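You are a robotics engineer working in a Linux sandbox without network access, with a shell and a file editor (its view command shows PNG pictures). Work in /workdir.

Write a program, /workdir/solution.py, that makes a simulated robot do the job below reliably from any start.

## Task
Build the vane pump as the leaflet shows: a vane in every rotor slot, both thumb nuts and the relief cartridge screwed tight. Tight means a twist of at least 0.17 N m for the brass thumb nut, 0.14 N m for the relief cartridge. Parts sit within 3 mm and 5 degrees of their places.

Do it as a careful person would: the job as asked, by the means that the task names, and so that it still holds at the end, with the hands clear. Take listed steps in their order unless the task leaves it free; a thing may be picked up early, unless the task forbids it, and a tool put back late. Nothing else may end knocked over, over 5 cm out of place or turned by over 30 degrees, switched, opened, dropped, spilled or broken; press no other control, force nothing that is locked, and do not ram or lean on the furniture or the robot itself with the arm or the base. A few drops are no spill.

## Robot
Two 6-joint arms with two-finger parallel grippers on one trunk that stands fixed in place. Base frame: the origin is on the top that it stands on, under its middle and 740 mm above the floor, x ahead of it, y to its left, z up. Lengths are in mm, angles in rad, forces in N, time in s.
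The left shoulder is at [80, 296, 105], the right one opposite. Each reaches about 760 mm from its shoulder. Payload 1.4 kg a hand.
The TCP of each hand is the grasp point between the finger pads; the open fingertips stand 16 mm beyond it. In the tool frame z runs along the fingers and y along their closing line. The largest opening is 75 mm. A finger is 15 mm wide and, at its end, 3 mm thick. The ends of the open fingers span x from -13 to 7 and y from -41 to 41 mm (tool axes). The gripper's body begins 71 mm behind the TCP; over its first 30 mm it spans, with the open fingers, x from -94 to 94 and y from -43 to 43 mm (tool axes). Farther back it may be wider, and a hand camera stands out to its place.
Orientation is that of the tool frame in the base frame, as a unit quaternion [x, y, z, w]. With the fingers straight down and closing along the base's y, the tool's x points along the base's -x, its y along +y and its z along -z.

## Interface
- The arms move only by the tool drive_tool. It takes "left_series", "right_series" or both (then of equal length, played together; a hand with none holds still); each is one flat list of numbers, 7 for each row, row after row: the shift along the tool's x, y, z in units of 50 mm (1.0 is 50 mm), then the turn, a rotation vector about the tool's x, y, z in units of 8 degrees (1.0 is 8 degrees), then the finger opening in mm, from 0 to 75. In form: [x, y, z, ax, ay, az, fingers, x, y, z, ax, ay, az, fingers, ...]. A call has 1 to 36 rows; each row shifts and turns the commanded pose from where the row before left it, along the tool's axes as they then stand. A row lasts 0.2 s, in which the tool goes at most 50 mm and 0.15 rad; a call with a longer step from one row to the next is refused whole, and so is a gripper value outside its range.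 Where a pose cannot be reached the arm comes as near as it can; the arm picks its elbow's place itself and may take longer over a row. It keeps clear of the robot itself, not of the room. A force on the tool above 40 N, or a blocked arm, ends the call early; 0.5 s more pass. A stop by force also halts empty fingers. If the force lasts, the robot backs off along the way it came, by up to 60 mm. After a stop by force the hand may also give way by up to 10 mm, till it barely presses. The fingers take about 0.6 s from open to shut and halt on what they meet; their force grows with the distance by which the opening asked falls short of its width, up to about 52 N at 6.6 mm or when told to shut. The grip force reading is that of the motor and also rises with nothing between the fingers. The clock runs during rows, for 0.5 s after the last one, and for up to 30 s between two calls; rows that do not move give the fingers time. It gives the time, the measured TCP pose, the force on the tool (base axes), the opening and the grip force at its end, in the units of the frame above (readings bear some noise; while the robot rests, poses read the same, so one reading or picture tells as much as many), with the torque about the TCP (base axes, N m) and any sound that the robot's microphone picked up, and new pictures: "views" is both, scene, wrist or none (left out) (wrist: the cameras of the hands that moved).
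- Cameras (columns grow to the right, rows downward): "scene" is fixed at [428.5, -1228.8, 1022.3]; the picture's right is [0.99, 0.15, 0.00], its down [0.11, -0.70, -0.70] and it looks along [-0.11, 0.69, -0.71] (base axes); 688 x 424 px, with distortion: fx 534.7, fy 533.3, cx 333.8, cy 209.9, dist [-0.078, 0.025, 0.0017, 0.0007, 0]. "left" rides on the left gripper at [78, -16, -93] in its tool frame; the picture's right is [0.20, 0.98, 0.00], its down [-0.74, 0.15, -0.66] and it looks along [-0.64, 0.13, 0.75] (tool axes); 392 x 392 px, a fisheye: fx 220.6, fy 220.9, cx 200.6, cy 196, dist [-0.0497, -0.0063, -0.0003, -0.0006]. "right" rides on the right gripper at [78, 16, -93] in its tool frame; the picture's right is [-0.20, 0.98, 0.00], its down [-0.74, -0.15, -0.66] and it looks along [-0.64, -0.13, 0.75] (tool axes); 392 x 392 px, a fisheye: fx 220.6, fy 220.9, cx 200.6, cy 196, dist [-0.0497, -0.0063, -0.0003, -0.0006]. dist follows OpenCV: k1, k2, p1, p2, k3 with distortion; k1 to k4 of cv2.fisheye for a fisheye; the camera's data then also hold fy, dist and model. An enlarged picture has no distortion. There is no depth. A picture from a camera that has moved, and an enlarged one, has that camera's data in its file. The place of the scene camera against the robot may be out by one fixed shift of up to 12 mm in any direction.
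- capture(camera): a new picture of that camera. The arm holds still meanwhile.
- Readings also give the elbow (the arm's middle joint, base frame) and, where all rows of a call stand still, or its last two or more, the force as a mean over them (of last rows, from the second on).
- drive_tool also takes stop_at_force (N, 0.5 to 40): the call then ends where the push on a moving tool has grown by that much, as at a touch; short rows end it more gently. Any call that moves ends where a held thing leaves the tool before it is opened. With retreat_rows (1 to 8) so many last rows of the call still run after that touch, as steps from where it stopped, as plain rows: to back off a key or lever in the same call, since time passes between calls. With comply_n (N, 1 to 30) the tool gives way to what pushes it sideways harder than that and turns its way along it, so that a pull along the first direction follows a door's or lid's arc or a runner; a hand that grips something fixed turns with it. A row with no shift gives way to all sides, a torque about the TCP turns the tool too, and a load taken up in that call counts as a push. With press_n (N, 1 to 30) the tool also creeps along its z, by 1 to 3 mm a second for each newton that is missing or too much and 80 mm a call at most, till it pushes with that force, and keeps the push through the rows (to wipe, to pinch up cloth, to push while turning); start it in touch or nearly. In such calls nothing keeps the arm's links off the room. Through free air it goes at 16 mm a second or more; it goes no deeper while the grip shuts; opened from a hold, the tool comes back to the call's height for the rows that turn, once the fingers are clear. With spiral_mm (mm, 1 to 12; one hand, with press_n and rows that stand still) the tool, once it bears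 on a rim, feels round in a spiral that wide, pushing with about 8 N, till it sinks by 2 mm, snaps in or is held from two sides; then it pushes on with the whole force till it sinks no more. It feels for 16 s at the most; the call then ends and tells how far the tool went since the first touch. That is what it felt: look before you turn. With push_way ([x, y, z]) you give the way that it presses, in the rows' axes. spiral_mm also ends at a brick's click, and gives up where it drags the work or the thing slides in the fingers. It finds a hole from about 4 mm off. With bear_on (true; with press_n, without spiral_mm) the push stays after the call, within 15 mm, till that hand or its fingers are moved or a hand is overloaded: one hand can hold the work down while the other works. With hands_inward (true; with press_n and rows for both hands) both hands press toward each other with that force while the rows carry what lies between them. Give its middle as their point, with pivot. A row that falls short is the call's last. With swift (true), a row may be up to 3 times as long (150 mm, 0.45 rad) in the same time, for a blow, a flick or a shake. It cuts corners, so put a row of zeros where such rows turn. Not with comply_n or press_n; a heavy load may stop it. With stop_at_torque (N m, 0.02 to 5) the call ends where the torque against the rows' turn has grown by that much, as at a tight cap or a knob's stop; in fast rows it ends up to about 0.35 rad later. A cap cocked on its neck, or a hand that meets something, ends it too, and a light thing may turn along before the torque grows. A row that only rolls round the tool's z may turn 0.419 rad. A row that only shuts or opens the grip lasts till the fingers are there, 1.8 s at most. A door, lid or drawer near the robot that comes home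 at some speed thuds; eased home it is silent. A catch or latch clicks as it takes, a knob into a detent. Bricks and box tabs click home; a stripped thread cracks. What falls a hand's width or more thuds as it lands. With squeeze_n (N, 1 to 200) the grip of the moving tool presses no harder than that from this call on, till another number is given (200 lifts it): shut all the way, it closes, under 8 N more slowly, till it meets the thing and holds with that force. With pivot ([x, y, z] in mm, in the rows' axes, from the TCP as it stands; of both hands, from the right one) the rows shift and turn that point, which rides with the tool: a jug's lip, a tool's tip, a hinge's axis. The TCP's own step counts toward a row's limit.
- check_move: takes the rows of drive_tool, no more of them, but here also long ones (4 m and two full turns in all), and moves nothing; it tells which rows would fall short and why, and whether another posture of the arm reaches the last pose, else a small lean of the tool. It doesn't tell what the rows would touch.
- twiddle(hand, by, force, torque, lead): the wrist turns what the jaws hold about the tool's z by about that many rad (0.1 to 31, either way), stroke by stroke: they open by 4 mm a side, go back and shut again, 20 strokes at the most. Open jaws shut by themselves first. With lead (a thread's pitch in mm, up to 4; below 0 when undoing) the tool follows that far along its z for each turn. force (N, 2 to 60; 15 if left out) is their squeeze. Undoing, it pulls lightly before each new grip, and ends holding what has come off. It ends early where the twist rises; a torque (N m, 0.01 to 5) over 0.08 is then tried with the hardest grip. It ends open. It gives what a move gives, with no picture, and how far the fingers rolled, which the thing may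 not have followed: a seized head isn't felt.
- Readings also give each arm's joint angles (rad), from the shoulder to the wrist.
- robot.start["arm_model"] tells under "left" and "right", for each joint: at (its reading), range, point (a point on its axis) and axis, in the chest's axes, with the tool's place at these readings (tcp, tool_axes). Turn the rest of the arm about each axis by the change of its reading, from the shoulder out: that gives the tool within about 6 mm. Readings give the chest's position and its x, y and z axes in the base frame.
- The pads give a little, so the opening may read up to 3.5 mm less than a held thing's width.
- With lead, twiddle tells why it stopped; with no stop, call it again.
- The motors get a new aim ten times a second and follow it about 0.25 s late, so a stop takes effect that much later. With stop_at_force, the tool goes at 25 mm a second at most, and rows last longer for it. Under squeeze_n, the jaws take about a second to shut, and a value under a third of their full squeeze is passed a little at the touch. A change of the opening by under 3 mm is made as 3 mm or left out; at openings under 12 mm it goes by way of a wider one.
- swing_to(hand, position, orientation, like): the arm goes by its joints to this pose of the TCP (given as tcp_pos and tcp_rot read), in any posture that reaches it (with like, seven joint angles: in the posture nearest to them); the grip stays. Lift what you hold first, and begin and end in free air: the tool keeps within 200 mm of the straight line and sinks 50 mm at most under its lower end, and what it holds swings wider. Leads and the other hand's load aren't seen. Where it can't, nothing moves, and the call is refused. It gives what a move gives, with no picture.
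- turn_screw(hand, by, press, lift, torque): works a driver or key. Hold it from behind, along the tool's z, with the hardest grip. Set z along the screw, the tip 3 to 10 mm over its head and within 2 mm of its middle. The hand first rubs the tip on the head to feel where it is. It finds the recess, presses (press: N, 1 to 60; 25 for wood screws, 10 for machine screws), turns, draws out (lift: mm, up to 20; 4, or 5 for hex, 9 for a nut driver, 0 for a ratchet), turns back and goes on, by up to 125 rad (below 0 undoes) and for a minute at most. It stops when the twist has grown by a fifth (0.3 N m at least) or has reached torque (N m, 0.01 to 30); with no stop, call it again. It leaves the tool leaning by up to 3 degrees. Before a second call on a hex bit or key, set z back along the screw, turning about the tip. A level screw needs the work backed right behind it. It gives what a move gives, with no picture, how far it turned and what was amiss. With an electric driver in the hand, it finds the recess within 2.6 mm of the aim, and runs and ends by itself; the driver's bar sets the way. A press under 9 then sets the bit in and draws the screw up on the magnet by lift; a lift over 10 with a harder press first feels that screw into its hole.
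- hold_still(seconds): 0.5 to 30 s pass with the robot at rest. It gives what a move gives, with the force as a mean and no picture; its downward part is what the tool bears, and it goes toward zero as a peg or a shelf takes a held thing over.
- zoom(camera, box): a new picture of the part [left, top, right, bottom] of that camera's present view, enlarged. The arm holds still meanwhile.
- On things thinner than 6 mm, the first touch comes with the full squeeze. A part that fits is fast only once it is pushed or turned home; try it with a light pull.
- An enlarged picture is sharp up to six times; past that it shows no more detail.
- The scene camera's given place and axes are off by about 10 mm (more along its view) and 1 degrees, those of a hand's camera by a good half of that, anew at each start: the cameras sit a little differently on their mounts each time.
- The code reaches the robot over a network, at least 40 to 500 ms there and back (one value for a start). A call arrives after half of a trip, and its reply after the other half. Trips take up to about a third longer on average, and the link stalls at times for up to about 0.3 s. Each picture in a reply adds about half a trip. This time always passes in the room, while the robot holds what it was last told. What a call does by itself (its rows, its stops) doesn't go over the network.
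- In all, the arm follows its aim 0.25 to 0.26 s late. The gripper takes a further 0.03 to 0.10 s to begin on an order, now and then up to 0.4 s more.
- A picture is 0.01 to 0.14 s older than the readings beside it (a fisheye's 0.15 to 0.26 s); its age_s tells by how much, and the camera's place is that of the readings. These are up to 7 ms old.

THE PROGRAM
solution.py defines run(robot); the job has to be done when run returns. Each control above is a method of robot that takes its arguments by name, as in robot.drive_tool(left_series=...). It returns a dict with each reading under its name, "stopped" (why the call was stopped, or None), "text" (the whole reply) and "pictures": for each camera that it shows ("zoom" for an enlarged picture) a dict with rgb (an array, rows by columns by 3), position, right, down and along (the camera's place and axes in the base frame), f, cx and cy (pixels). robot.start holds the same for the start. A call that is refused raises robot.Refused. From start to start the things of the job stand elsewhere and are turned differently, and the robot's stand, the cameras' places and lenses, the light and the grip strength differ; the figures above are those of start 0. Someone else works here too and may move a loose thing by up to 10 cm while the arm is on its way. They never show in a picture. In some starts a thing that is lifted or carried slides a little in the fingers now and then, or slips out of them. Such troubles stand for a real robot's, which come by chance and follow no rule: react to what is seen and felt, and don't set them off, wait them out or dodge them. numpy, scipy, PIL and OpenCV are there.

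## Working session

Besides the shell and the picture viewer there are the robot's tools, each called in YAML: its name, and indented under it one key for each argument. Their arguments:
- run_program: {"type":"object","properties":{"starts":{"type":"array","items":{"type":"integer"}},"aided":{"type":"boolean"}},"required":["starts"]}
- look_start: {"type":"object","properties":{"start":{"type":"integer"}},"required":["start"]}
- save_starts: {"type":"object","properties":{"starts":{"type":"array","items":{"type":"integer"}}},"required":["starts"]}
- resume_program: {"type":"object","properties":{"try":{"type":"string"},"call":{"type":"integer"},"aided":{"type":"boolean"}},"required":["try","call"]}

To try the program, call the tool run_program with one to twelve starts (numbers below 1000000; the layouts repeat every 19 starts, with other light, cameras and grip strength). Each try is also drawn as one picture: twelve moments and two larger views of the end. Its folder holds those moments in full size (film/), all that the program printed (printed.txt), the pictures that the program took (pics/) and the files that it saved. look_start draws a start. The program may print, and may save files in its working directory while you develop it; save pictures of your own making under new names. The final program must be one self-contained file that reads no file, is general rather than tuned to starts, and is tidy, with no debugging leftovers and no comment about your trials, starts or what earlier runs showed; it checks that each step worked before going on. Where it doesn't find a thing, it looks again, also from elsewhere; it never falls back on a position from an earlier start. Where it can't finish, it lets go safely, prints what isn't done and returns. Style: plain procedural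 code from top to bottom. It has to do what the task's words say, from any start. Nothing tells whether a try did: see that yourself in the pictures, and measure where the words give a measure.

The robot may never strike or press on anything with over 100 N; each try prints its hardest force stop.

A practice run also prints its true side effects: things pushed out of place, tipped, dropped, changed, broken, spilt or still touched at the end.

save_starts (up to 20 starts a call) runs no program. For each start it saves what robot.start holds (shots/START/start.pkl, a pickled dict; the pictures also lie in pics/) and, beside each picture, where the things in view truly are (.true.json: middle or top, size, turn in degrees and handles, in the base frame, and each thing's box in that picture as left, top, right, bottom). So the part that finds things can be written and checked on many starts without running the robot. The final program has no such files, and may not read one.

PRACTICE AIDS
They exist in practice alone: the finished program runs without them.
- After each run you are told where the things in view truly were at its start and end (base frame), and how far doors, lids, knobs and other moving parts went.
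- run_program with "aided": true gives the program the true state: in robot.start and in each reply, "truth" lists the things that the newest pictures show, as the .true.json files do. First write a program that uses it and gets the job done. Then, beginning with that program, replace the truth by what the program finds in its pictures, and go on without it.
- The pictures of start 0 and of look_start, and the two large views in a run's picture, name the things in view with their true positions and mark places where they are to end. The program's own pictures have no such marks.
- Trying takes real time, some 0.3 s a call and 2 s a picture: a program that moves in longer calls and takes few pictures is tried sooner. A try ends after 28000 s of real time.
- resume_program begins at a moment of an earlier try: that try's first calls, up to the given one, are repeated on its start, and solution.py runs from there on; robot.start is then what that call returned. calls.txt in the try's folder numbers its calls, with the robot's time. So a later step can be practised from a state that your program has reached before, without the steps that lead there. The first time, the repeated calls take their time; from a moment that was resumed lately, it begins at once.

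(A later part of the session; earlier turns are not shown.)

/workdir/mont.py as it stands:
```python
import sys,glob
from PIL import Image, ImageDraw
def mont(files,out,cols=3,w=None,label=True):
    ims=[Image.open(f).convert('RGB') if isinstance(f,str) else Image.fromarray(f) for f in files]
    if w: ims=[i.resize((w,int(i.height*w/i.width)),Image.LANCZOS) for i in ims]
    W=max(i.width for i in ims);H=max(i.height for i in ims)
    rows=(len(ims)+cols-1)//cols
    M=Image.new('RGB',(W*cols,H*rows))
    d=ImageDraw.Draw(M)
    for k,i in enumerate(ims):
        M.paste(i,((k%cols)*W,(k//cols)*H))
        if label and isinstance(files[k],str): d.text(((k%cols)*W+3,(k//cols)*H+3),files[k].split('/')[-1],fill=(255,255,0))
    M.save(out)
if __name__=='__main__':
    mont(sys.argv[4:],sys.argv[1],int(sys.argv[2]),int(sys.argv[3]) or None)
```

run_program:
  starts: [5,12,17,8]
  aided: true

```text
start 5: the program ran to its end; ended at 27 s after 6 calls; force stops 0; side effects: none; picture: runs/005_start5/film.png
truly, at the start (base frame, mm): bronze port plate middle [394.0, -28.0, 4.0], turned 19.0 degrees; cam ring middle [247.0, -212.0, 12.0], turned 19.0 degrees; slotted rotor middle [130.0, -12.0, 12.0], turned 112.0 degrees; pump vane middle [311.0, -343.0, 16.0], turned 82.0 degrees; pump vane middle [350.0, -348.0, 16.0], turned 82.0 degrees; pump vane middle [390.0, -354.0, 16.0], turned 82.0 degrees; pump vane middle [429.0, -359.0, 16.0], turned 82.0 degrees; pump vane middle [316.0, -303.0, 16.0], turned 82.0 degrees; pump vane middle [356.0, -309.0, 16.0], turned 82.0 degrees; pump vane middle [395.0, -314.0, 16.0], turned 82.0 degrees; pump vane middle [435.0, -320.0, 16.0], turned 82.0 degrees; clear pump cover middle [134.0, 171.0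, 6.0], turned 82.0 degrees; brass thumb nut middle [618.0, -465.0, 7.0], turned -4.0 degrees; brass thumb nut middle [619.0, -191.0, 7.0], turned 177.0 degrees; relief cartridge middle [479.0, -420.0, 13.0], turned 46.0 degrees; vane holder middle [373.0, -331.0, 6.0], turned -8.0 degrees
truly, at the end (base frame, mm): bronze port plate middle [394.0, -28.0, 4.0], turned 19.0 degrees; cam ring middle [247.0, -212.0, 12.0], turned 19.0 degrees; slotted rotor middle [130.0, -12.0, 12.0], turned 112.0 degrees; pump vane middle [311.0, -343.0, 16.0], turned 82.0 degrees; pump vane middle [350.0, -348.0, 16.0], turned 82.0 degrees; pump vane middle [390.0, -354.0, 16.0], turned 82.0 degrees; pump vane middle [429.0, -359.0, 16.0], turned 82.0 degrees; pump vane middle [316.0, -303.0, 16.0], turned 82.0 degrees; pump vane middle [356.0, -309.0, 16.0], turned 82.0 degrees; pump vane middle [395.0, -314.0, 16.0], turned 82.0 degrees; pump vane middle [435.0, -320.0, 16.0], turned 82.0 degrees; clear pump cover middle [134.0, 171.0, 6.0], turned 82.0 degrees; brass thumb nut middle [618.0, -465.0, 7.0], turned -4.0 degrees; brass thumb nut middle [619.0, -191.0, 7.0], turned 177.0 degrees; relief cartridge middle [479.0, -420.0, 13.0], turned 46.0 degrees; vane holder middle [373.0, -331.0, 6.0], turned -8.0 degrees
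/workdir/runs/005_start5 ['.link', 'solution.py', 'printed.txt', 'pics'] True 2 1798355069.597802 29.21444821357727

start 12: the program ran to its end; ended at 27 s after 6 calls; force stops 0; side effects: none; picture: runs/005_start12/film.png
truly, at the start (base frame, mm): bronze port plate middle [473.0, -94.0, 4.0], turned 100.0 degrees; cam ring middle [169.0, -121.0, 12.0], turned 60.0 degrees; slotted rotor middle [376.0, -18.0, 12.0], turned 77.0 degrees; pump vane middle [400.0, -399.0, 16.0], turned 64.0 degrees; pump vane middle [436.0, -416.0, 16.0], turned 64.0 degrees; pump vane middle [472.0, -434.0, 16.0], turned 64.0 degrees; pump vane middle [508.0, -451.0, 16.0], turned 64.0 degrees; pump vane middle [417.0, -363.0, 16.0], turned 64.0 degrees; pump vane middle [453.0, -380.0, 16.0], turned 64.0 degrees; pump vane middle [489.0, -398.0, 16.0], turned 64.0 degrees; pump vane middle [525.0, -415.0, 16.0], turned 64.0 degrees; clear pump cover middle [245.0, 63.0, 6.0], turned 16.0 degrees; brass thumb nut middle [259.0, -232.0, 7.0], turned 67.0 degrees; brass thumb nut middle [669.0, -220.0, 7.0], turned -84.0 degrees; relief cartridge middle [540.0, -342.0, 13.0], turned 35.0 degrees; vane holder middle [462.0, -407.0, 6.0], turned -26.0 degrees
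truly, at the end (base frame, mm): bronze port plate middle [473.0, -94.0, 4.0], turned 100.0 degrees; cam ring middle [169.0, -121.0, 12.0], turned 60.0 degrees; slotted rotor middle [376.0, -18.0, 12.0], turned 77.0 degrees; pump vane middle [400.0, -399.0, 16.0], turned 64.0 degrees; pump vane middle [436.0, -416.0, 16.0], turned 64.0 degrees; pump vane middle [472.0, -434.0, 16.0], turned 64.0 degrees; pump vane middle [508.0, -451.0, 16.0], turned 64.0 degrees; pump vane middle [417.0, -363.0, 16.0], turned 64.0 degrees; pump vane middle [453.0, -380.0, 16.0], turned 64.0 degrees; pump vane middle [525.0, -415.0, 16.0], turned 64.0 degrees; clear pump cover middle [245.0, 63.0, 6.0], turned 16.0 degrees; brass thumb nut middle [259.0, -232.0, 7.0], turned 67.0 degrees; brass thumb nut middle [669.0, -220.0, 7.0], turned -84.0 degrees; relief cartridge middle [540.0, -342.0, 13.0], turned 35.0 degrees; vane holder middle [462.0, -407.0, 6.0], turned -26.0 degrees; cartridge holder middle [629.0, -325.0, 9.0], turned -45.0 degrees
/workdir/runs/005_start12 ['.link', 'solution.py', 'printed.txt', 'pics'] True 2 1798355067.599952 28.720258712768555

start 17: the program ran to its end; ended at 25 s after 6 calls; force stops 0; side effects: none; picture: runs/005_start17/film.png
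truly, at the start (base frame, mm): bronze port plate middle [183.0, -57.0, 4.0], turned -71.0 degrees; cam ring middle [72.0, 104.0, 12.0], turned -58.0 degrees; slotted rotor middle [209.0, 57.0, 12.0], turned 159.0 degrees; pump vane middle [266.0, -361.0, 16.0], turned 37.0 degrees; pump vane middle [290.0, -393.0, 16.0], turned 37.0 degrees; pump vane middle [314.0, -425.0, 16.0], turned 37.0 degrees; pump vane middle [338.0, -457.0, 16.0], turned 37.0 degrees; pump vane middle [298.0, -337.0, 16.0], turned 37.0 degrees; pump vane middle [322.0, -369.0, 16.0], turned 37.0 degrees; pump vane middle [346.0, -401.0, 16.0], turned 37.0 degrees; pump vane middle [370.0, -433.0, 16.0], turned 37.0 degrees; clear pump cover middle [381.0, -65.0, 6.0], turned 149.0 degrees; brass thumb nut middle [498.0, -277.0, 7.0], turned 12.0 degrees; brass thumb nut middle [589.0, -304.0, 7.0], turned 47.0 degrees; relief cartridge middle [235.0, -215.0, 13.0], turned -7.0 degrees; vane holder middle [318.0, -397.0, 6.0], turned -53.0 degrees
truly, at the end (base frame, mm): bronze port plate middle [183.0, -57.0, 4.0], turned -71.0 degrees; cam ring middle [72.0, 104.0, 12.0], turned -58.0 degrees; slotted rotor middle [209.0, 57.0, 12.0], turned 159.0 degrees; pump vane middle [266.0, -361.0, 16.0], turned 37.0 degrees; pump vane middle [290.0, -393.0, 16.0], turned 37.0 degrees; pump vane middle [314.0, -425.0, 16.0], turned 37.0 degrees; pump vane middle [338.0, -457.0, 16.0], turned 37.0 degrees; pump vane middle [298.0, -337.0, 16.0], turned 37.0 degrees; pump vane middle [322.0, -369.0, 16.0], turned 37.0 degrees; pump vane middle [346.0, -401.0, 16.0], turned 37.0 degrees; pump vane middle [370.0, -433.0, 16.0], turned 37.0 degrees; clear pump cover middle [381.0, -65.0, 6.0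], turned 149.0 degrees; brass thumb nut middle [498.0, -277.0, 7.0], turned 12.0 degrees; brass thumb nut middle [589.0, -304.0, 7.0], turned 47.0 degrees; relief cartridge middle [235.0, -215.0, 13.0], turned -7.0 degrees; vane holder middle [318.0, -397.0, 6.0], turned -53.0 degrees
/workdir/runs/005_start17 ['.link', 'solution.py', 'printed.txt', 'pics'] True 2 1798355071.8186283 26.20532464981079

start 8: the program ran to its end; ended at 26 s after 6 calls; force stops 0; side effects: none; picture: runs/005_start8/film.png
truly, at the start (base frame, mm): bronze port plate middle [241.0, -266.0, 4.0], turned -114.0 degrees; cam ring middle [422.0, -19.0, 12.0], turned 36.0 degrees; pump vane middle [433.0, -247.0, 16.0], turned 53.0 degrees; pump vane middle [465.0, -271.0, 16.0], turned 53.0 degrees; pump vane middle [497.0, -295.0, 16.0], turned 53.0 degrees; pump vane middle [529.0, -319.0, 16.0], turned 53.0 degrees; pump vane middle [457.0, -215.0, 16.0], turned 53.0 degrees; pump vane middle [489.0, -239.0, 16.0], turned 53.0 degrees; pump vane middle [521.0, -263.0, 16.0], turned 53.0 degrees; pump vane middle [553.0, -287.0, 16.0], turned 53.0 degrees; clear pump cover middle [201.0, 19.0, 6.0], turned 25.0 degrees; brass thumb nut middle [316.0, -455.0, 7.0], turned -163.0 degrees; brass thumb nut middle [402.0, -300.0, 7.0], turned -160.0 degrees; relief cartridge middle [706.0, -328.0, 13.0], turned -133.0 degrees; vane holder middle [493.0, -267.0, 6.0], turned -37.0 degrees; cartridge holder middle [629.0, -325.0, 9.0], turned -45.0 degrees
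truly, at the end (base frame, mm): bronze port plate middle [241.0, -266.0, 4.0], turned -114.0 degrees; cam ring middle [422.0, -19.0, 12.0], turned 36.0 degrees; slotted rotor middle [87.0, 124.0, 12.0], turned 128.0 degrees; pump vane middle [433.0, -247.0, 16.0], turned 53.0 degrees; pump vane middle [465.0, -271.0, 16.0], turned 53.0 degrees; pump vane middle [497.0, -295.0, 16.0], turned 53.0 degrees; pump vane middle [529.0, -319.0, 16.0], turned 53.0 degrees; pump vane middle [457.0, -215.0, 16.0], turned 53.0 degrees; pump vane middle [489.0, -239.0, 16.0], turned 53.0 degrees; pump vane middle [521.0, -263.0, 16.0], turned 53.0 degrees; pump vane middle [553.0, -287.0, 16.0], turned 53.0 degrees; clear pump cover middle [201.0, 19.0, 6.0], turned 25.0 degrees; brass thumb nut middle [316.0, -455.0, 7.0], turned -163.0 degrees; brass thumb nut middle [402.0, -300.0, 7.0], turned -160.0 degrees; relief cartridge middle [706.0, -328.0, 13.0], turned -133.0 degrees; vane holder middle [493.0, -267.0, 6.0], turned -37.0 degrees
/workdir/runs/005_start8 ['.link', 'solution.py', 'printed.txt', 'pics'] True 2 1798355069.4757652 26.886178493499756
```

```bash
cd /workdir; cat runs/00[5-8]*/printed.txt;  python3 mont.py v/a.png 3 600 $(ls runs/00[5-7]*/pics/*zoom.png)
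```

```text
/workdir/runs/005_start12 ['.link', 'solution.py', 'printed.txt', 'pics'] True 2 1798355067.599952 28.720258712768555
/workdir/runs/005_start17 ['.link', 'solution.py', 'printed.txt', 'pics'] True 2 1798355071.8186283 26.20532464981079
/workdir/runs/005_start5 ['.link', 'solution.py', 'printed.txt', 'pics'] True 2 1798355069.597802 29.21444821357727
/workdir/runs/005_start8 ['.link', 'solution.py', 'printed.txt', 'pics'] True 2 1798355069.4757652 26.886178493499756
```

View /workdir/v/a.png

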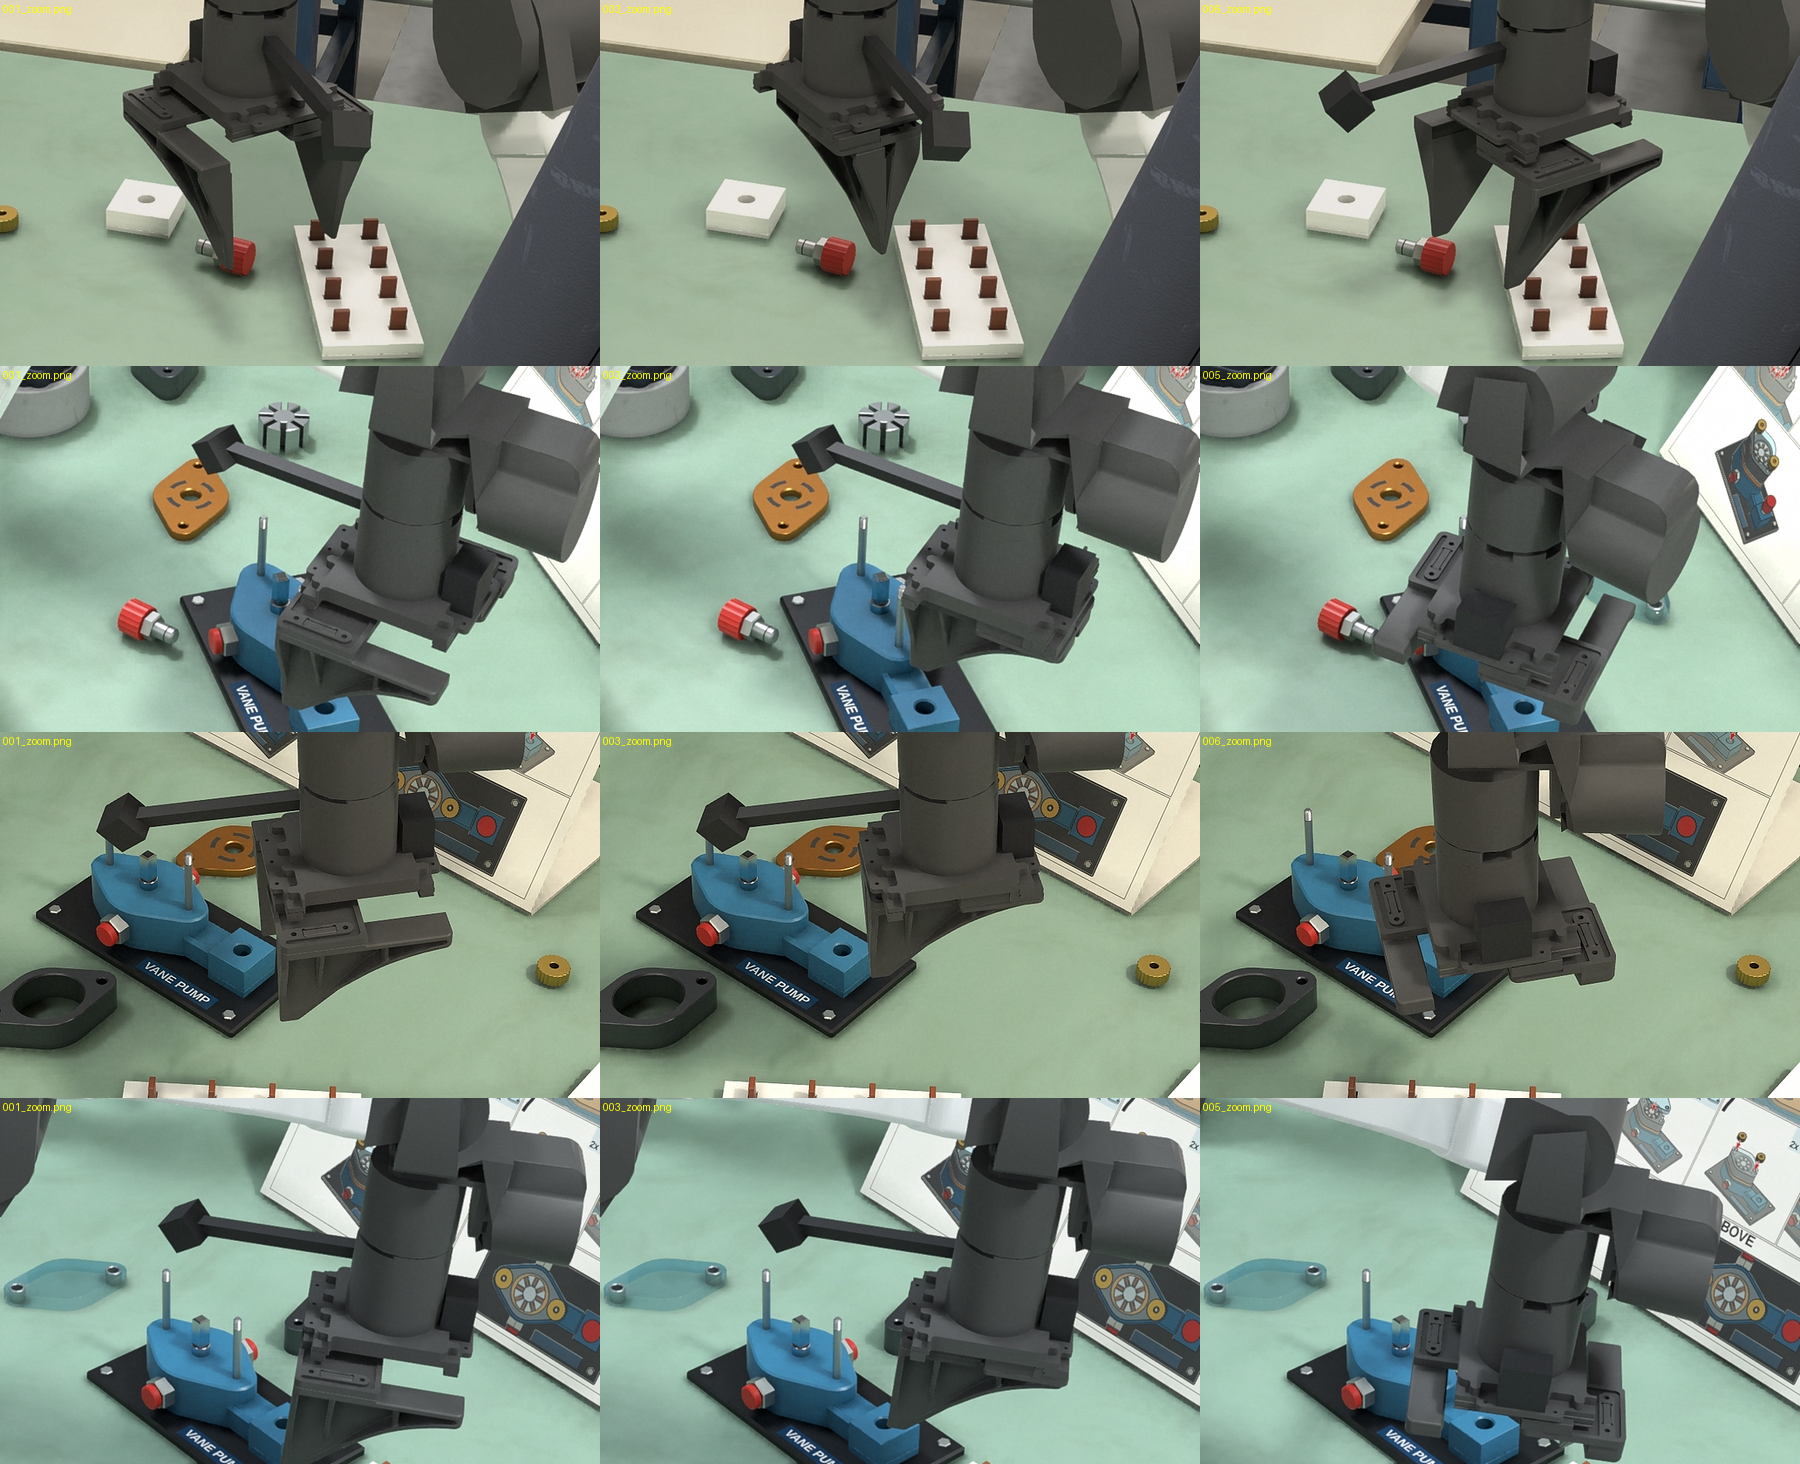

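```bash
cd /workdir; cat > /tmp/k.py <<'E'
import pickle,numpy as np
from scipy.spatial.transform import Rotation as Rot
np.set_printoptions(precision=3,suppress=True,linewidth=200)
def fk(m,q):
    T=np.eye(4);pts=[];axs=[]
    for i in range(7):
        a=np.array(m['axis'][i]);p=np.array(m['point'][i])
        pts.append(T[:3,:3]@p+T[:3,3]);axs.append(T[:3,:3]@a)
        if not a.any(): continue
        R=Rot.from_rotvec(a/np.linalg.norm(a)*(q[i]-m['at'][i])).as_matrix()
        M=np.eye(4);M[:3,:3]=R;M[:3,3]=p-R@p
        T=T@M
    return T[:3,:3]@np.array(m['tool_axes']).T,T[:3,:3]@np.array(m['tcp'])+T[:3,3],np.array(pts),np.array(axs)
for s in [0,1,5]:
  d=pickle.load(open(f'shots/{s}/start.pkl','rb'))
  for h in ['left','right']:
    m=d['arm_model'][h]
    R,p,pts,axs=fk(m,[0,0,0,np.pi/2,np.pi/2,np.pi/2,0])
    print(s,h,p,R.ravel());
    if s==0: print(np.c_[pts,axs])
    else: print(pts.ravel())
d=pickle.load(open(f'shots/1/start.pkl','rb'))
print(fk(d['arm_model']['right'],[0.59,0.15,0,1.667,1.333,1.567,0.593])[:2])
print(fk(d['arm_model']['right'],[-0.436, 0.079, 0.0, 1.562, 1.527, 1.569, -0.447])[:2])
E
python3 /tmp/k.py; cat runs/004*/calls.txt | head
```

```text
0 left [281.023 299.959  83.698] [-1. -0.  0. -0.  1. -0.  0. -0. -1.]
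[[ 60.    300.    -40.9     0.      0.     -1.   ]
 [ 80.045 299.935   0.     -0.      1.      0.   ]
 [ 80.045 299.935   0.      0.      0.      0.   ]
 [ 79.996 299.999 264.034  -0.      1.      0.   ]
 [324.978 299.943 324.005  -0.      1.     -0.   ]
 [364.463 300.014 249.961   1.      0.     -0.   ]
 [324.984 299.995 214.696  -0.      0.      1.   ]]
0 right [ 281.024 -299.97    83.749] [-1. -0.  0.  0.  1.  0. -0.  0. -1.]
[[  60.    -300.     -40.9      0.       0.       1.   ]
 [  79.994 -299.934    0.       0.       1.       0.   ]
 [  79.994 -299.934    0.       0.       0.       0.   ]
 [  79.986 -299.965  264.063    0.       1.       0.   ]
 [ 325.005 -300.006  324.065    0.       1.       0.   ]
 [ 364.495 -299.998  250.034   -1.       0.      -0.   ]
 [ 325.011 -300.022  214.763    0.       0.      -1.   ]]
1 left [280.947 299.978  83.763] [-1. -0. -0. -0.  1. -0.  0. -0. -1.]
[ 60.    300.    -40.9    80.001 299.968   0.     80.001 299.968   0.     79.987 300.013 264.065 324.959 300.026 324.05  364.425 300.051 250.052 324.988 300.042 214.742]
1 right [ 281.052 -299.951   83.708] [-1. -0. -0. -0.  1.  0.  0.  0. -1.]
[  60.    -300.     -40.9     79.994 -299.962    0.      79.994 -299.962    0.      79.964 -299.998  264.063  324.992 -299.945  324.078  364.442 -299.993  250.026  324.981 -300.035  214.776]
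5 left [281.002 299.967  83.71 ] [-1. -0. -0.  0.  1.  0. -0. -0. -1.]
[ 60.    300.    -40.9    79.984 299.932  -0.     79.984 299.932  -0.     80.041 299.95  264.038 324.985 300.026 323.967 364.582 300.012 249.969 324.998 300.007 214.761]
5 right [ 280.967 -300.034   83.711] [-1.  0.  0.  0.  1. -0. -0. -0. -1.]
[  60.    -300.     -40.9     80.001 -299.988    0.      80.001 -299.988    0.      79.936 -299.974  263.997  324.989 -300.038  324.006  364.462 -299.996  250.023  324.998 -300.055  214.781]
(array([[-1.   ,  0.003, -0.009],
       [ 0.003,  1.   , -0.002],
       [ 0.009, -0.002, -1.   ]]), array([ 273.047, -127.008,   19.628]))
(array([[-1.   , -0.011, -0.023],
       [-0.011,  1.   ,  0.013],
       [ 0.023,  0.013, -1.   ]]), array([ 272.797, -419.711,   66.647]))
1 0.8 s drive_tool
2 1.5 s drive_tool
3 3.9 s drive_tool
4 6.5 s drive_tool
5 8.2 s hold_still
6 8.9 s drive_tool
7 9.7 s drive_tool
8 10.5 s drive_tool
9 11.2 s drive_tool
10 12.0 s drive_tool
```

```bash
cd /workdir; mkdir -p src dev; cat > dev/ortho.py <<'E'
import pickle,numpy as np,cv2,sys
sys.path.insert(0,'/workdir')
from mont import mont
def proj(c,P):
    d=P-c['position']; x=d@c['right'];y=d@c['down'];z=np.maximum(d@c['along'],1e-3)
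    x=x/z;y=y/z;k=c['dist'];r2=x*x+y*y
    s=1+k[0]*r2+k[1]*r2*r2
    return np.stack([c['cx']+c['f']*(x*s+2*k[2]*x*y+k[3]*(r2+2*x*x)),c['cy']+c['fy']*(y*s+k[2]*(r2+2*y*y)+2*k[3]*x*y)],-1)
ims=[]
for s in range(19):
    if s==14: continue
    d=pickle.load(open(f'shots/{s}/start.pkl','rb'));c=d['pictures']['scene']
    X,Y=np.meshgrid(np.arange(850,-100,-2.5),np.arange(700,-750,-2.5),indexing='ij')
    uv=proj(c,np.stack([X,Y,0*X],-1)).astype(np.float32)
    im=cv2.remap(c['rgb'],uv[...,0],uv[...,1],cv2.INTER_LINEAR)
    for y in (300,-300):
        cv2.circle(im,(int((700-y)/2.5),int((850-60)/2.5)),int(500/2.5),(255,255,0),1)
    for x in range(0,900,100):
        for y in range(-700,800,100): cv2.circle(im,(int((700-y)/2.5),int((850-x)/2.5)),1,(255,0,255) if x and y else (255,255,255),-1)
    cv2.putText(im,str(s),(5,25),0,1,(255,255,0),2)
    ims.append(im)
mont(ims[:9],'v/a.png',3);mont(ims[9:],'v/b.png',3)
E
python3 dev/ortho.py
```

```text
(no output)
```

View /workdir/v/a.png

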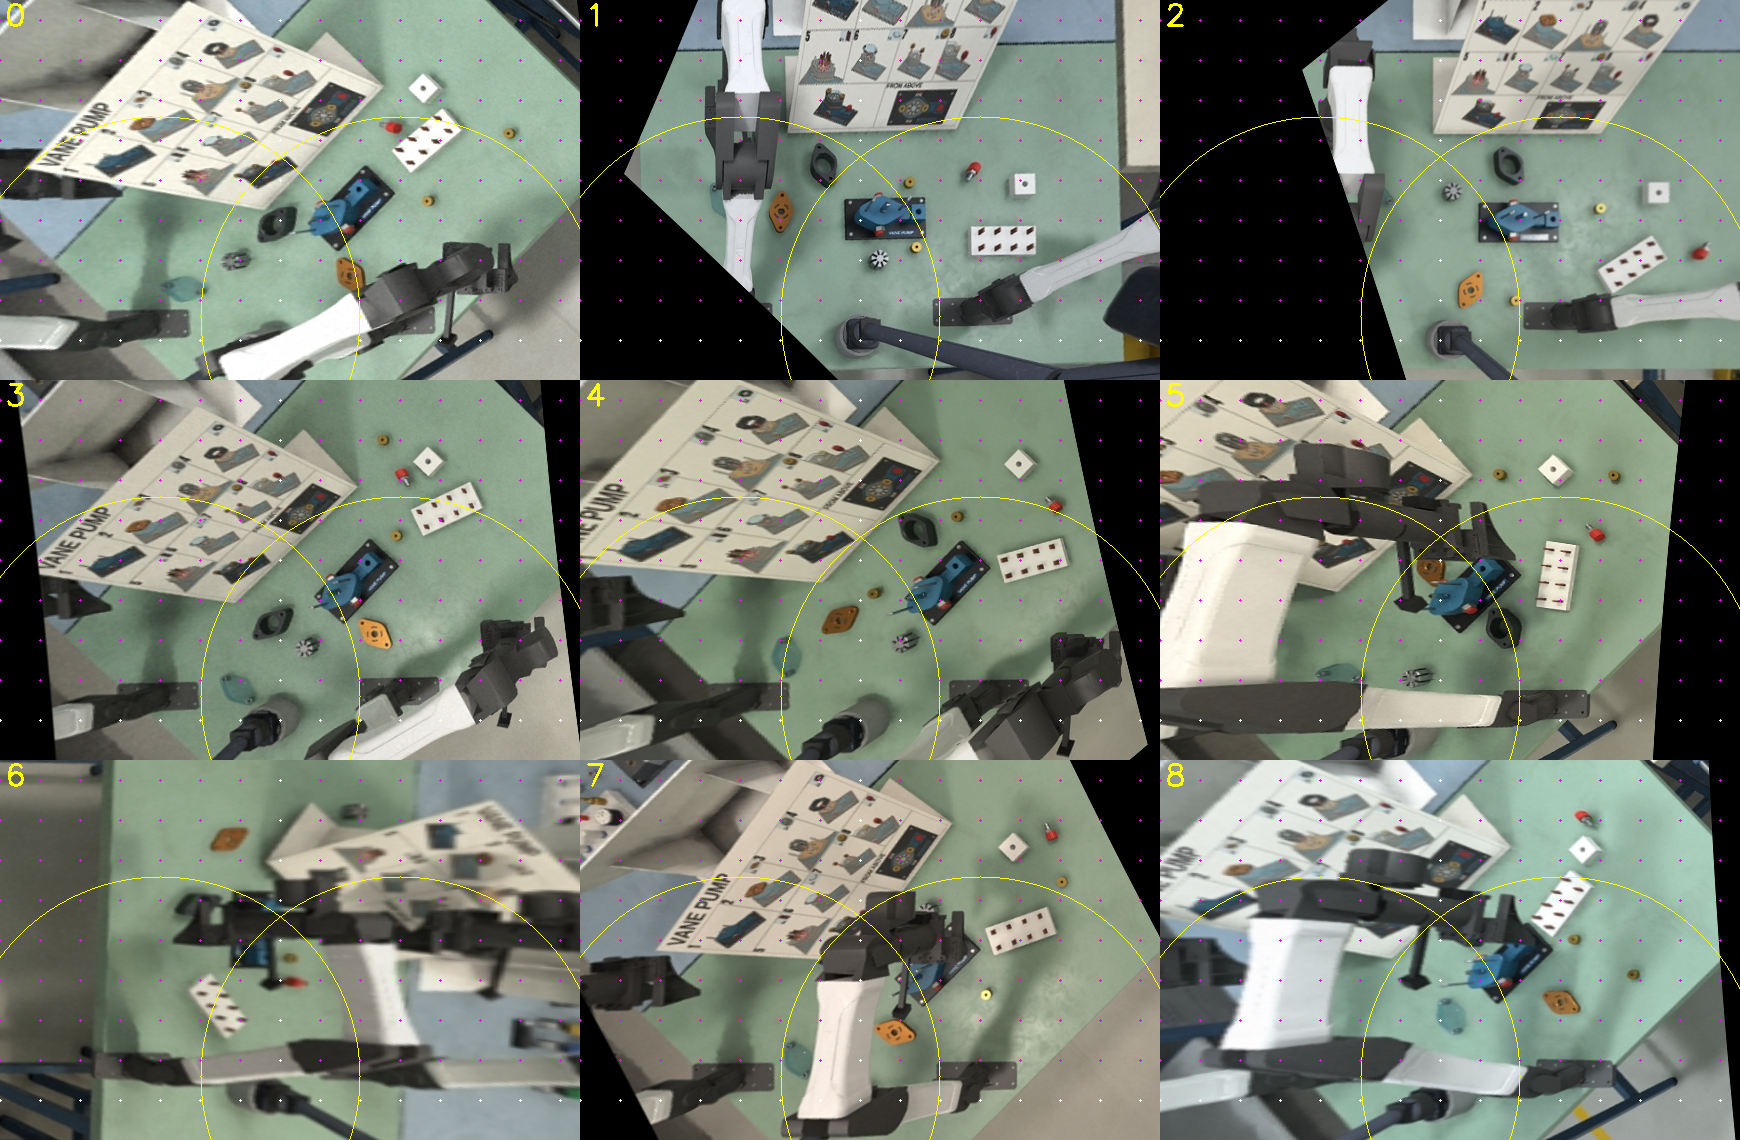

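View /workdir/v/b.png

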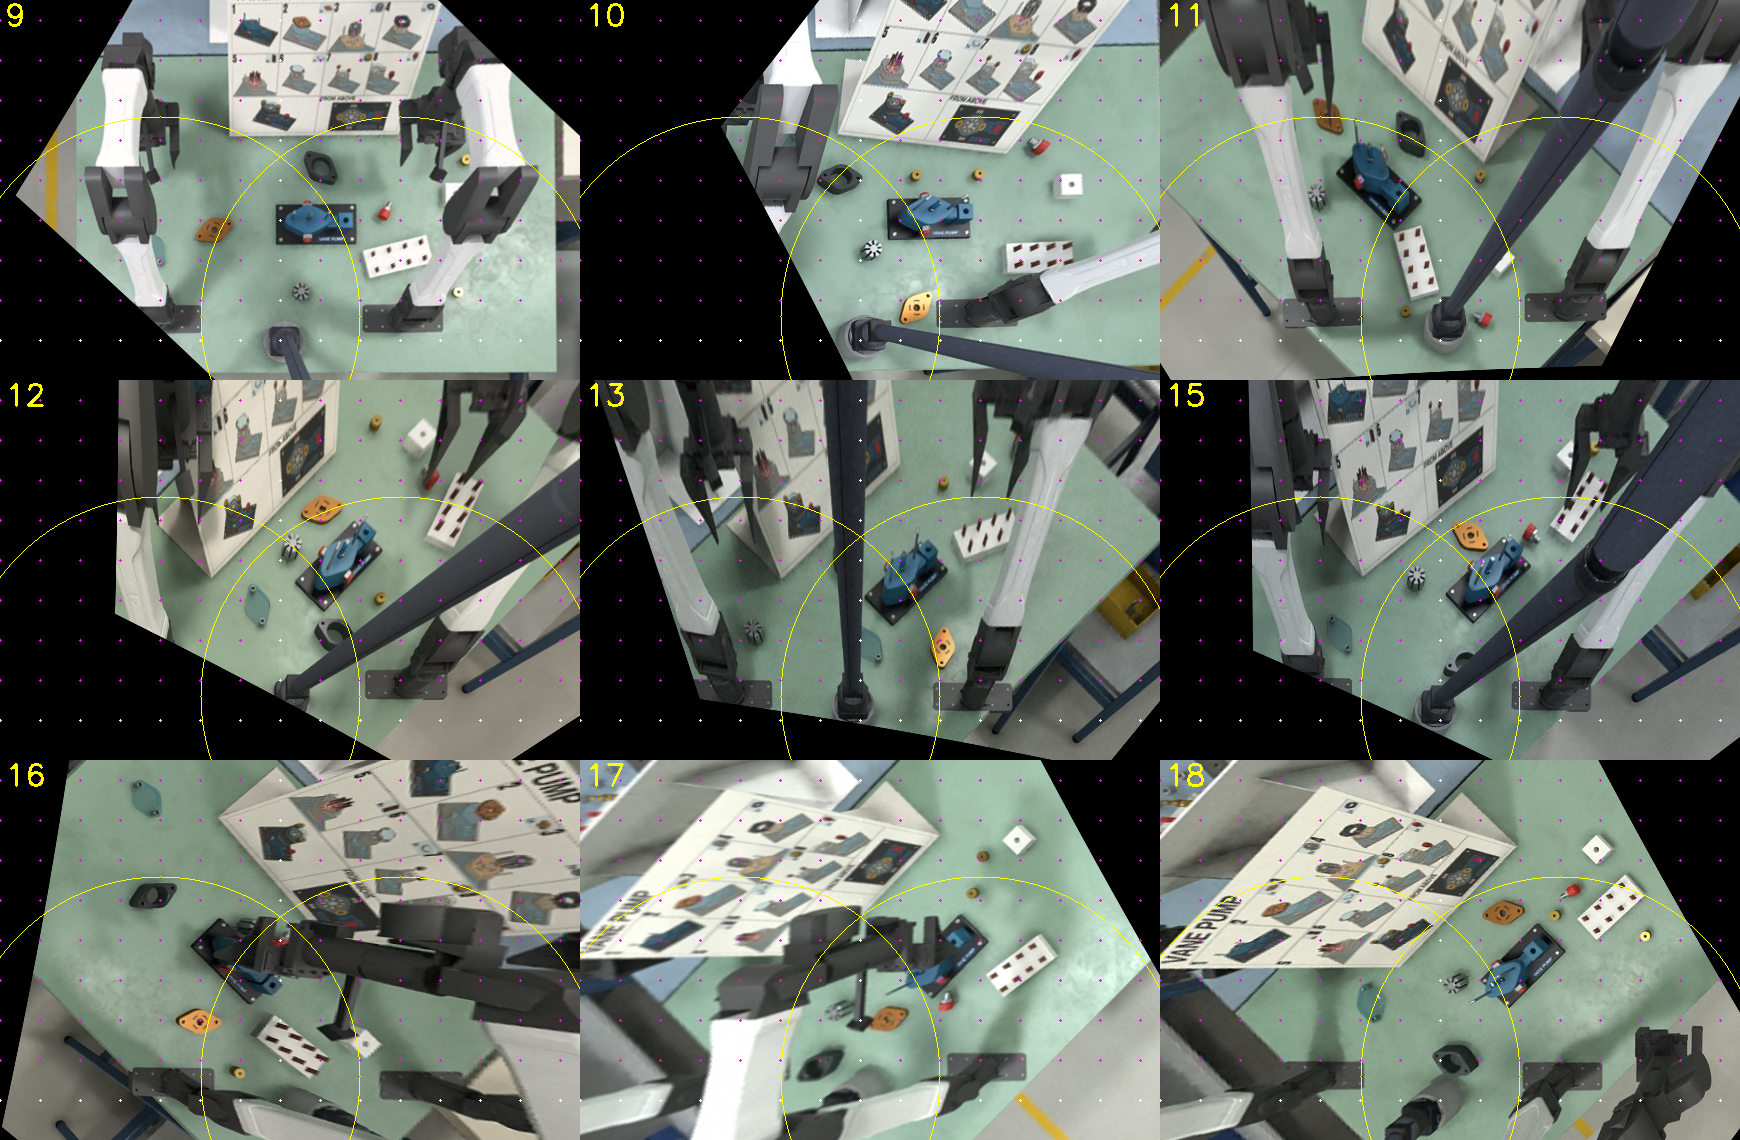

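```bash
cd /workdir; cat > dev/lib0.py <<'E'
import numpy as np, time, pickle
from scipy.spatial.transform import Rotation as Rot
np.set_printoptions(precision=2,suppress=True,linewidth=200)
FLIP=np.diag([-1.,1,-1])
SIDE={'left':1,'right':-1}
def pose(R,p):
    T=np.eye(4);T[:3,:3]=R;T[:3,3]=p;return T
def rv(v): return Rot.from_rotvec(v).as_matrix()
def Rz(a): return rv([0,0,a])
def Ry(a): return rv([0,a,0])
def Rx(a): return rv([a,0,0])
inv=np.linalg.inv
LO=np.array([-2.58,-1.53,0.26,-1.53,-1.53,-2.05]);HI=np.array([2.58,2.05,3.05,1.53,1.53,2.05])
def fk(h,a):
    A=Rz(a[0]);p=np.array([60,300*SIDE[h],105.])+A@[20,0,0]
    p=p+A@Ry(a[1])@[0,0,264]+A@Ry(a[1]+a[2]-np.pi/2)@[245,0,60]
    B=A@Ry(a[1]+a[2]+a[3]-np.pi);p=p+B@[0,0,-74]
    R=B@Rx(a[4])@Rz(a[5])@FLIP
    return pose(R,p+R@[44,0,166.3])
def ik(h,T,check=True):
    W=T[:3,3]-T[:3,:3]@[44,0,166.3]-[60,300*SIDE[h],105]
    az=np.arctan2(W[1],W[0]);M=Rz(-az)@T[:3,:3]@FLIP
    b=-np.arcsin(M[1,2]);ph=np.arctan2(M[0,2],M[2,2]);c=np.arctan2(M[1,0],M[1,1])
    r=np.hypot(W[0],W[1])-20+74*np.sin(ph);z=W[2]+74*np.cos(ph)
    L=np.hypot(245,60);cs=(r*r+z*z-264**2-L*L)/(2*264*L)
    if abs(cs)>1: return None
    e=np.arccos(cs);q2=np.arctan2(r,z)-np.arctan2(L*np.sin(e),264+L*np.cos(e));q4=e+np.arctan2(60,245)
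    a=np.array([az,q2,q4,ph+np.pi-q2-q4,b,c])
    return a if (not check) or ((a>LO).all() and (a<HI).all()) else None
def read(r,h): return pose(Rot.from_quat(r[h+'_tcp_rot']).as_matrix(),r[h+'_tcp_pos'])
def joints(r,h):
    q=r[h+'_joint angles'];s=SIDE[h]
    return np.array([-s*q[0],q[1],q[3],q[4],s*(q[5]-np.pi/2),s*q[6]])
class S: pass
LOG=[]
def begin(robot):
    S.robot=robot;S.r=robot.start;S.cmd={h:read(S.r,h) for h in SIDE};S.grip={h:75 for h in SIDE}
    S.mount={}
    for h in SIDE:
        c=S.r['pictures'][h]
        S.mount[h]=inv(read(S.r,h))@campose(c)
def campose(c): return pose(Rot.from_matrix(np.c_[c['right'],c['down'],c['along']]).as_matrix(),c['position'])
def drive(h,Ts,grip=None,**kw):
    if grip is not None: S.grip[h]=grip
    for i in range(0,len(Ts),36):
        rows=[]
        for T in Ts[i:i+36]:
            D=inv(S.cmd[h])@T;S.cmd[h]=T
            rows+=list(D[:3,3]/50)+list(np.degrees(Rot.from_matrix(D[:3,:3]).as_rotvec())/8)+[S.grip[h]]
        S.r=r=S.robot.drive_tool(**{h+'_series':[float(x) for x in rows]},**kw)
        LOG.append(dict(h=h,cmd=S.cmd[h].copy(),r={k:v for k,v in r.items() if k not in('pictures','truth')}))
        extra=[l for l in r['text'].split('\n') if not l.startswith(('left','right','clock','chest'))]
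        if extra or r['stopped']: print('  >>',r['stopped'],extra)
    return r
def line(h,T,step=30,turn=0.12,hold=0,**kw):
    A=S.cmd[h];w=Rot.from_matrix(A[:3,:3].T@T[:3,:3]).as_rotvec();d=T[:3,3]-A[:3,3]
    n=int(max(np.linalg.norm(d)/step,np.linalg.norm(w)/turn))+1
    return drive(h,[pose(A[:3,:3]@rv(w*k/n),A[:3,3]+d*k/n) for k in range(1,n+1)]+[T]*hold,**kw)
def jmove(h,a1,hold=0,**kw):
    a0=ik(h,S.cmd[h],False)
    for n in range(1,80):
        Ts=[fk(h,a0+(a1-a0)*k/n) for k in range(n+1)]
        D=[inv(A)@B for A,B in zip(Ts,Ts[1:])]
        if max(np.linalg.norm(x[:3,3]) for x in D)<35 and max(Rot.from_matrix(x[:3,:3]).magnitude() for x in D)<0.14: break
    return drive(h,Ts[1:]+[Ts[-1]]*hold,**kw)
def down(yaw,p): return pose(Rz(yaw)@FLIP,p)
def project(c,T,P):
    d=(np.asarray(P,float)-T[:3,3])@T[:3,:3]
    k=c.get('dist');m=c.get('model')
    if m=='fisheye':
        r=np.hypot(d[...,0],d[...,1])+1e-9;t=np.arctan2(r,d[...,2]);s=t*(1+k[0]*t**2+k[1]*t**4+k[2]*t**6+k[3]*t**8)/r
        x,y=d[...,0]*s,d[...,1]*s
    else:
        x,y=d[...,0]/d[...,2],d[...,1]/d[...,2]
        if m=='radial':
            r2=x*x+y*y;s=1+k[0]*r2+k[1]*r2*r2
            x,y=x*s+2*k[2]*x*y+k[3]*(r2+2*x*x),y*s+k[2]*(r2+2*y*y)+2*k[3]*x*y
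    return np.stack([c['cx']+c['f']*x,c['cy']+c.get('fy',c['f'])*y],-1)
SHOTS=[]
def zoom(h,P,tag,margin=0):
    c=S.robot.start['pictures'][h]
    T=campose(c) if h=='scene' else read(S.r,h)@S.mount[h]
    uv=project(c,T,P);H,W=c['rgb'].shape[:2]
    lo=np.maximum(uv.min(0)-margin,0);hi=np.minimum(uv.max(0)+margin,[W-1,H-1])
    r=S.robot.zoom(camera=h,box=[float(x) for x in (*lo,*hi)])
    z=r['pictures']['zoom']
    SHOTS.append(dict(tag=tag,h=h,pic=z,r={k:v for k,v in S.r.items() if k not in('pictures','truth')},box=(lo,hi),truth=r.get('truth')))
    return z
def cube(c,s,yaw=0): return np.array([[x,y,z] for x in(-.5,.5) for y in(-.5,.5) for z in(-.5,.5)])*s@Rz(yaw).T+c
def dump():
    pickle.dump(dict(shots=SHOTS,log=LOG,start=S.robot.start),open('data.pkl','wb'))
E
cat > solution.py <<'E'
import sys,os; sys.path.insert(0,'/workdir/dev')
from lib0 import *
def run(robot):
    begin(robot)
    s=int(os.getcwd().split('start')[-1])
    C,yaw={1:((300,-65),-90),2:((295,-95),-90),9:((290,-90),-90),10:((303,-120),-90),4:((340,-195),-45),18:((340,-200),-45)}[s]
    yaw=np.radians(yaw);C=np.array([*C,25.])
    truth={t['name']:t for t in robot.start['truth']}
    h='left' if s in (2,9) else 'right'
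    # fingertips
    for g in (75,50,25,0,75):
        line(h,S.cmd[h],grip=g,hold=2)
        T=read(S.r,h)
        if g in (75,50,25):
            for y in (-1,1): zoom(h,cube([0,y*g/2,0],[20,20,40])@T[:3,:3].T+T[:3,3],'tip')
        else: zoom(h,cube([0,0,0],[20,20,40])@T[:3,:3].T+T[:3,3],'tip')
        if g in (0,75): zoom(h,cube([0,0,-25],[20,130,100])@T[:3,:3].T+T[:3,3],'fingers')
    zoom('scene',cube(C,[230,130,80],yaw),'pump')
    rng=np.random.default_rng(s)
    a=joints(S.r,h); a[1]-=0.15; a[3]+=0.15
    if a[3]<1.5: jmove(h,a)
    n=0
    while n<36:
        y=rng.uniform(-np.pi,np.pi)
        R=rv([*rng.normal(0,0.08 if n%2 else 0.0,2),0])@Rz(y)@FLIP
        p=C+[*rng.uniform(-45,45,2),rng.uniform(95,140)]-R@[25,0,0]
        a=ik(h,pose(R,p))
        if a is None or a[3]>1.45 or abs(a[5])>1.95 or a[2]<0.6: continue
        a0=ik(h,S.cmd[h],False)
        if n and abs(a[5]-a0[5])>1.6: continue
        if min(fk(h,a0+(a-a0)*k/10)[2,3] for k in range(3,11))<112: continue
        jmove(h,a,grip=75 if n%3 else 0,hold=2)
        print(n,joints(S.r,h),(a-joints(S.r,h))*1000)
        zoom(h,cube(C-[0,0,10],[200,100,30],yaw),'pump',margin=10)
        n+=1
    dump()
E
```

```text
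(no output)
```

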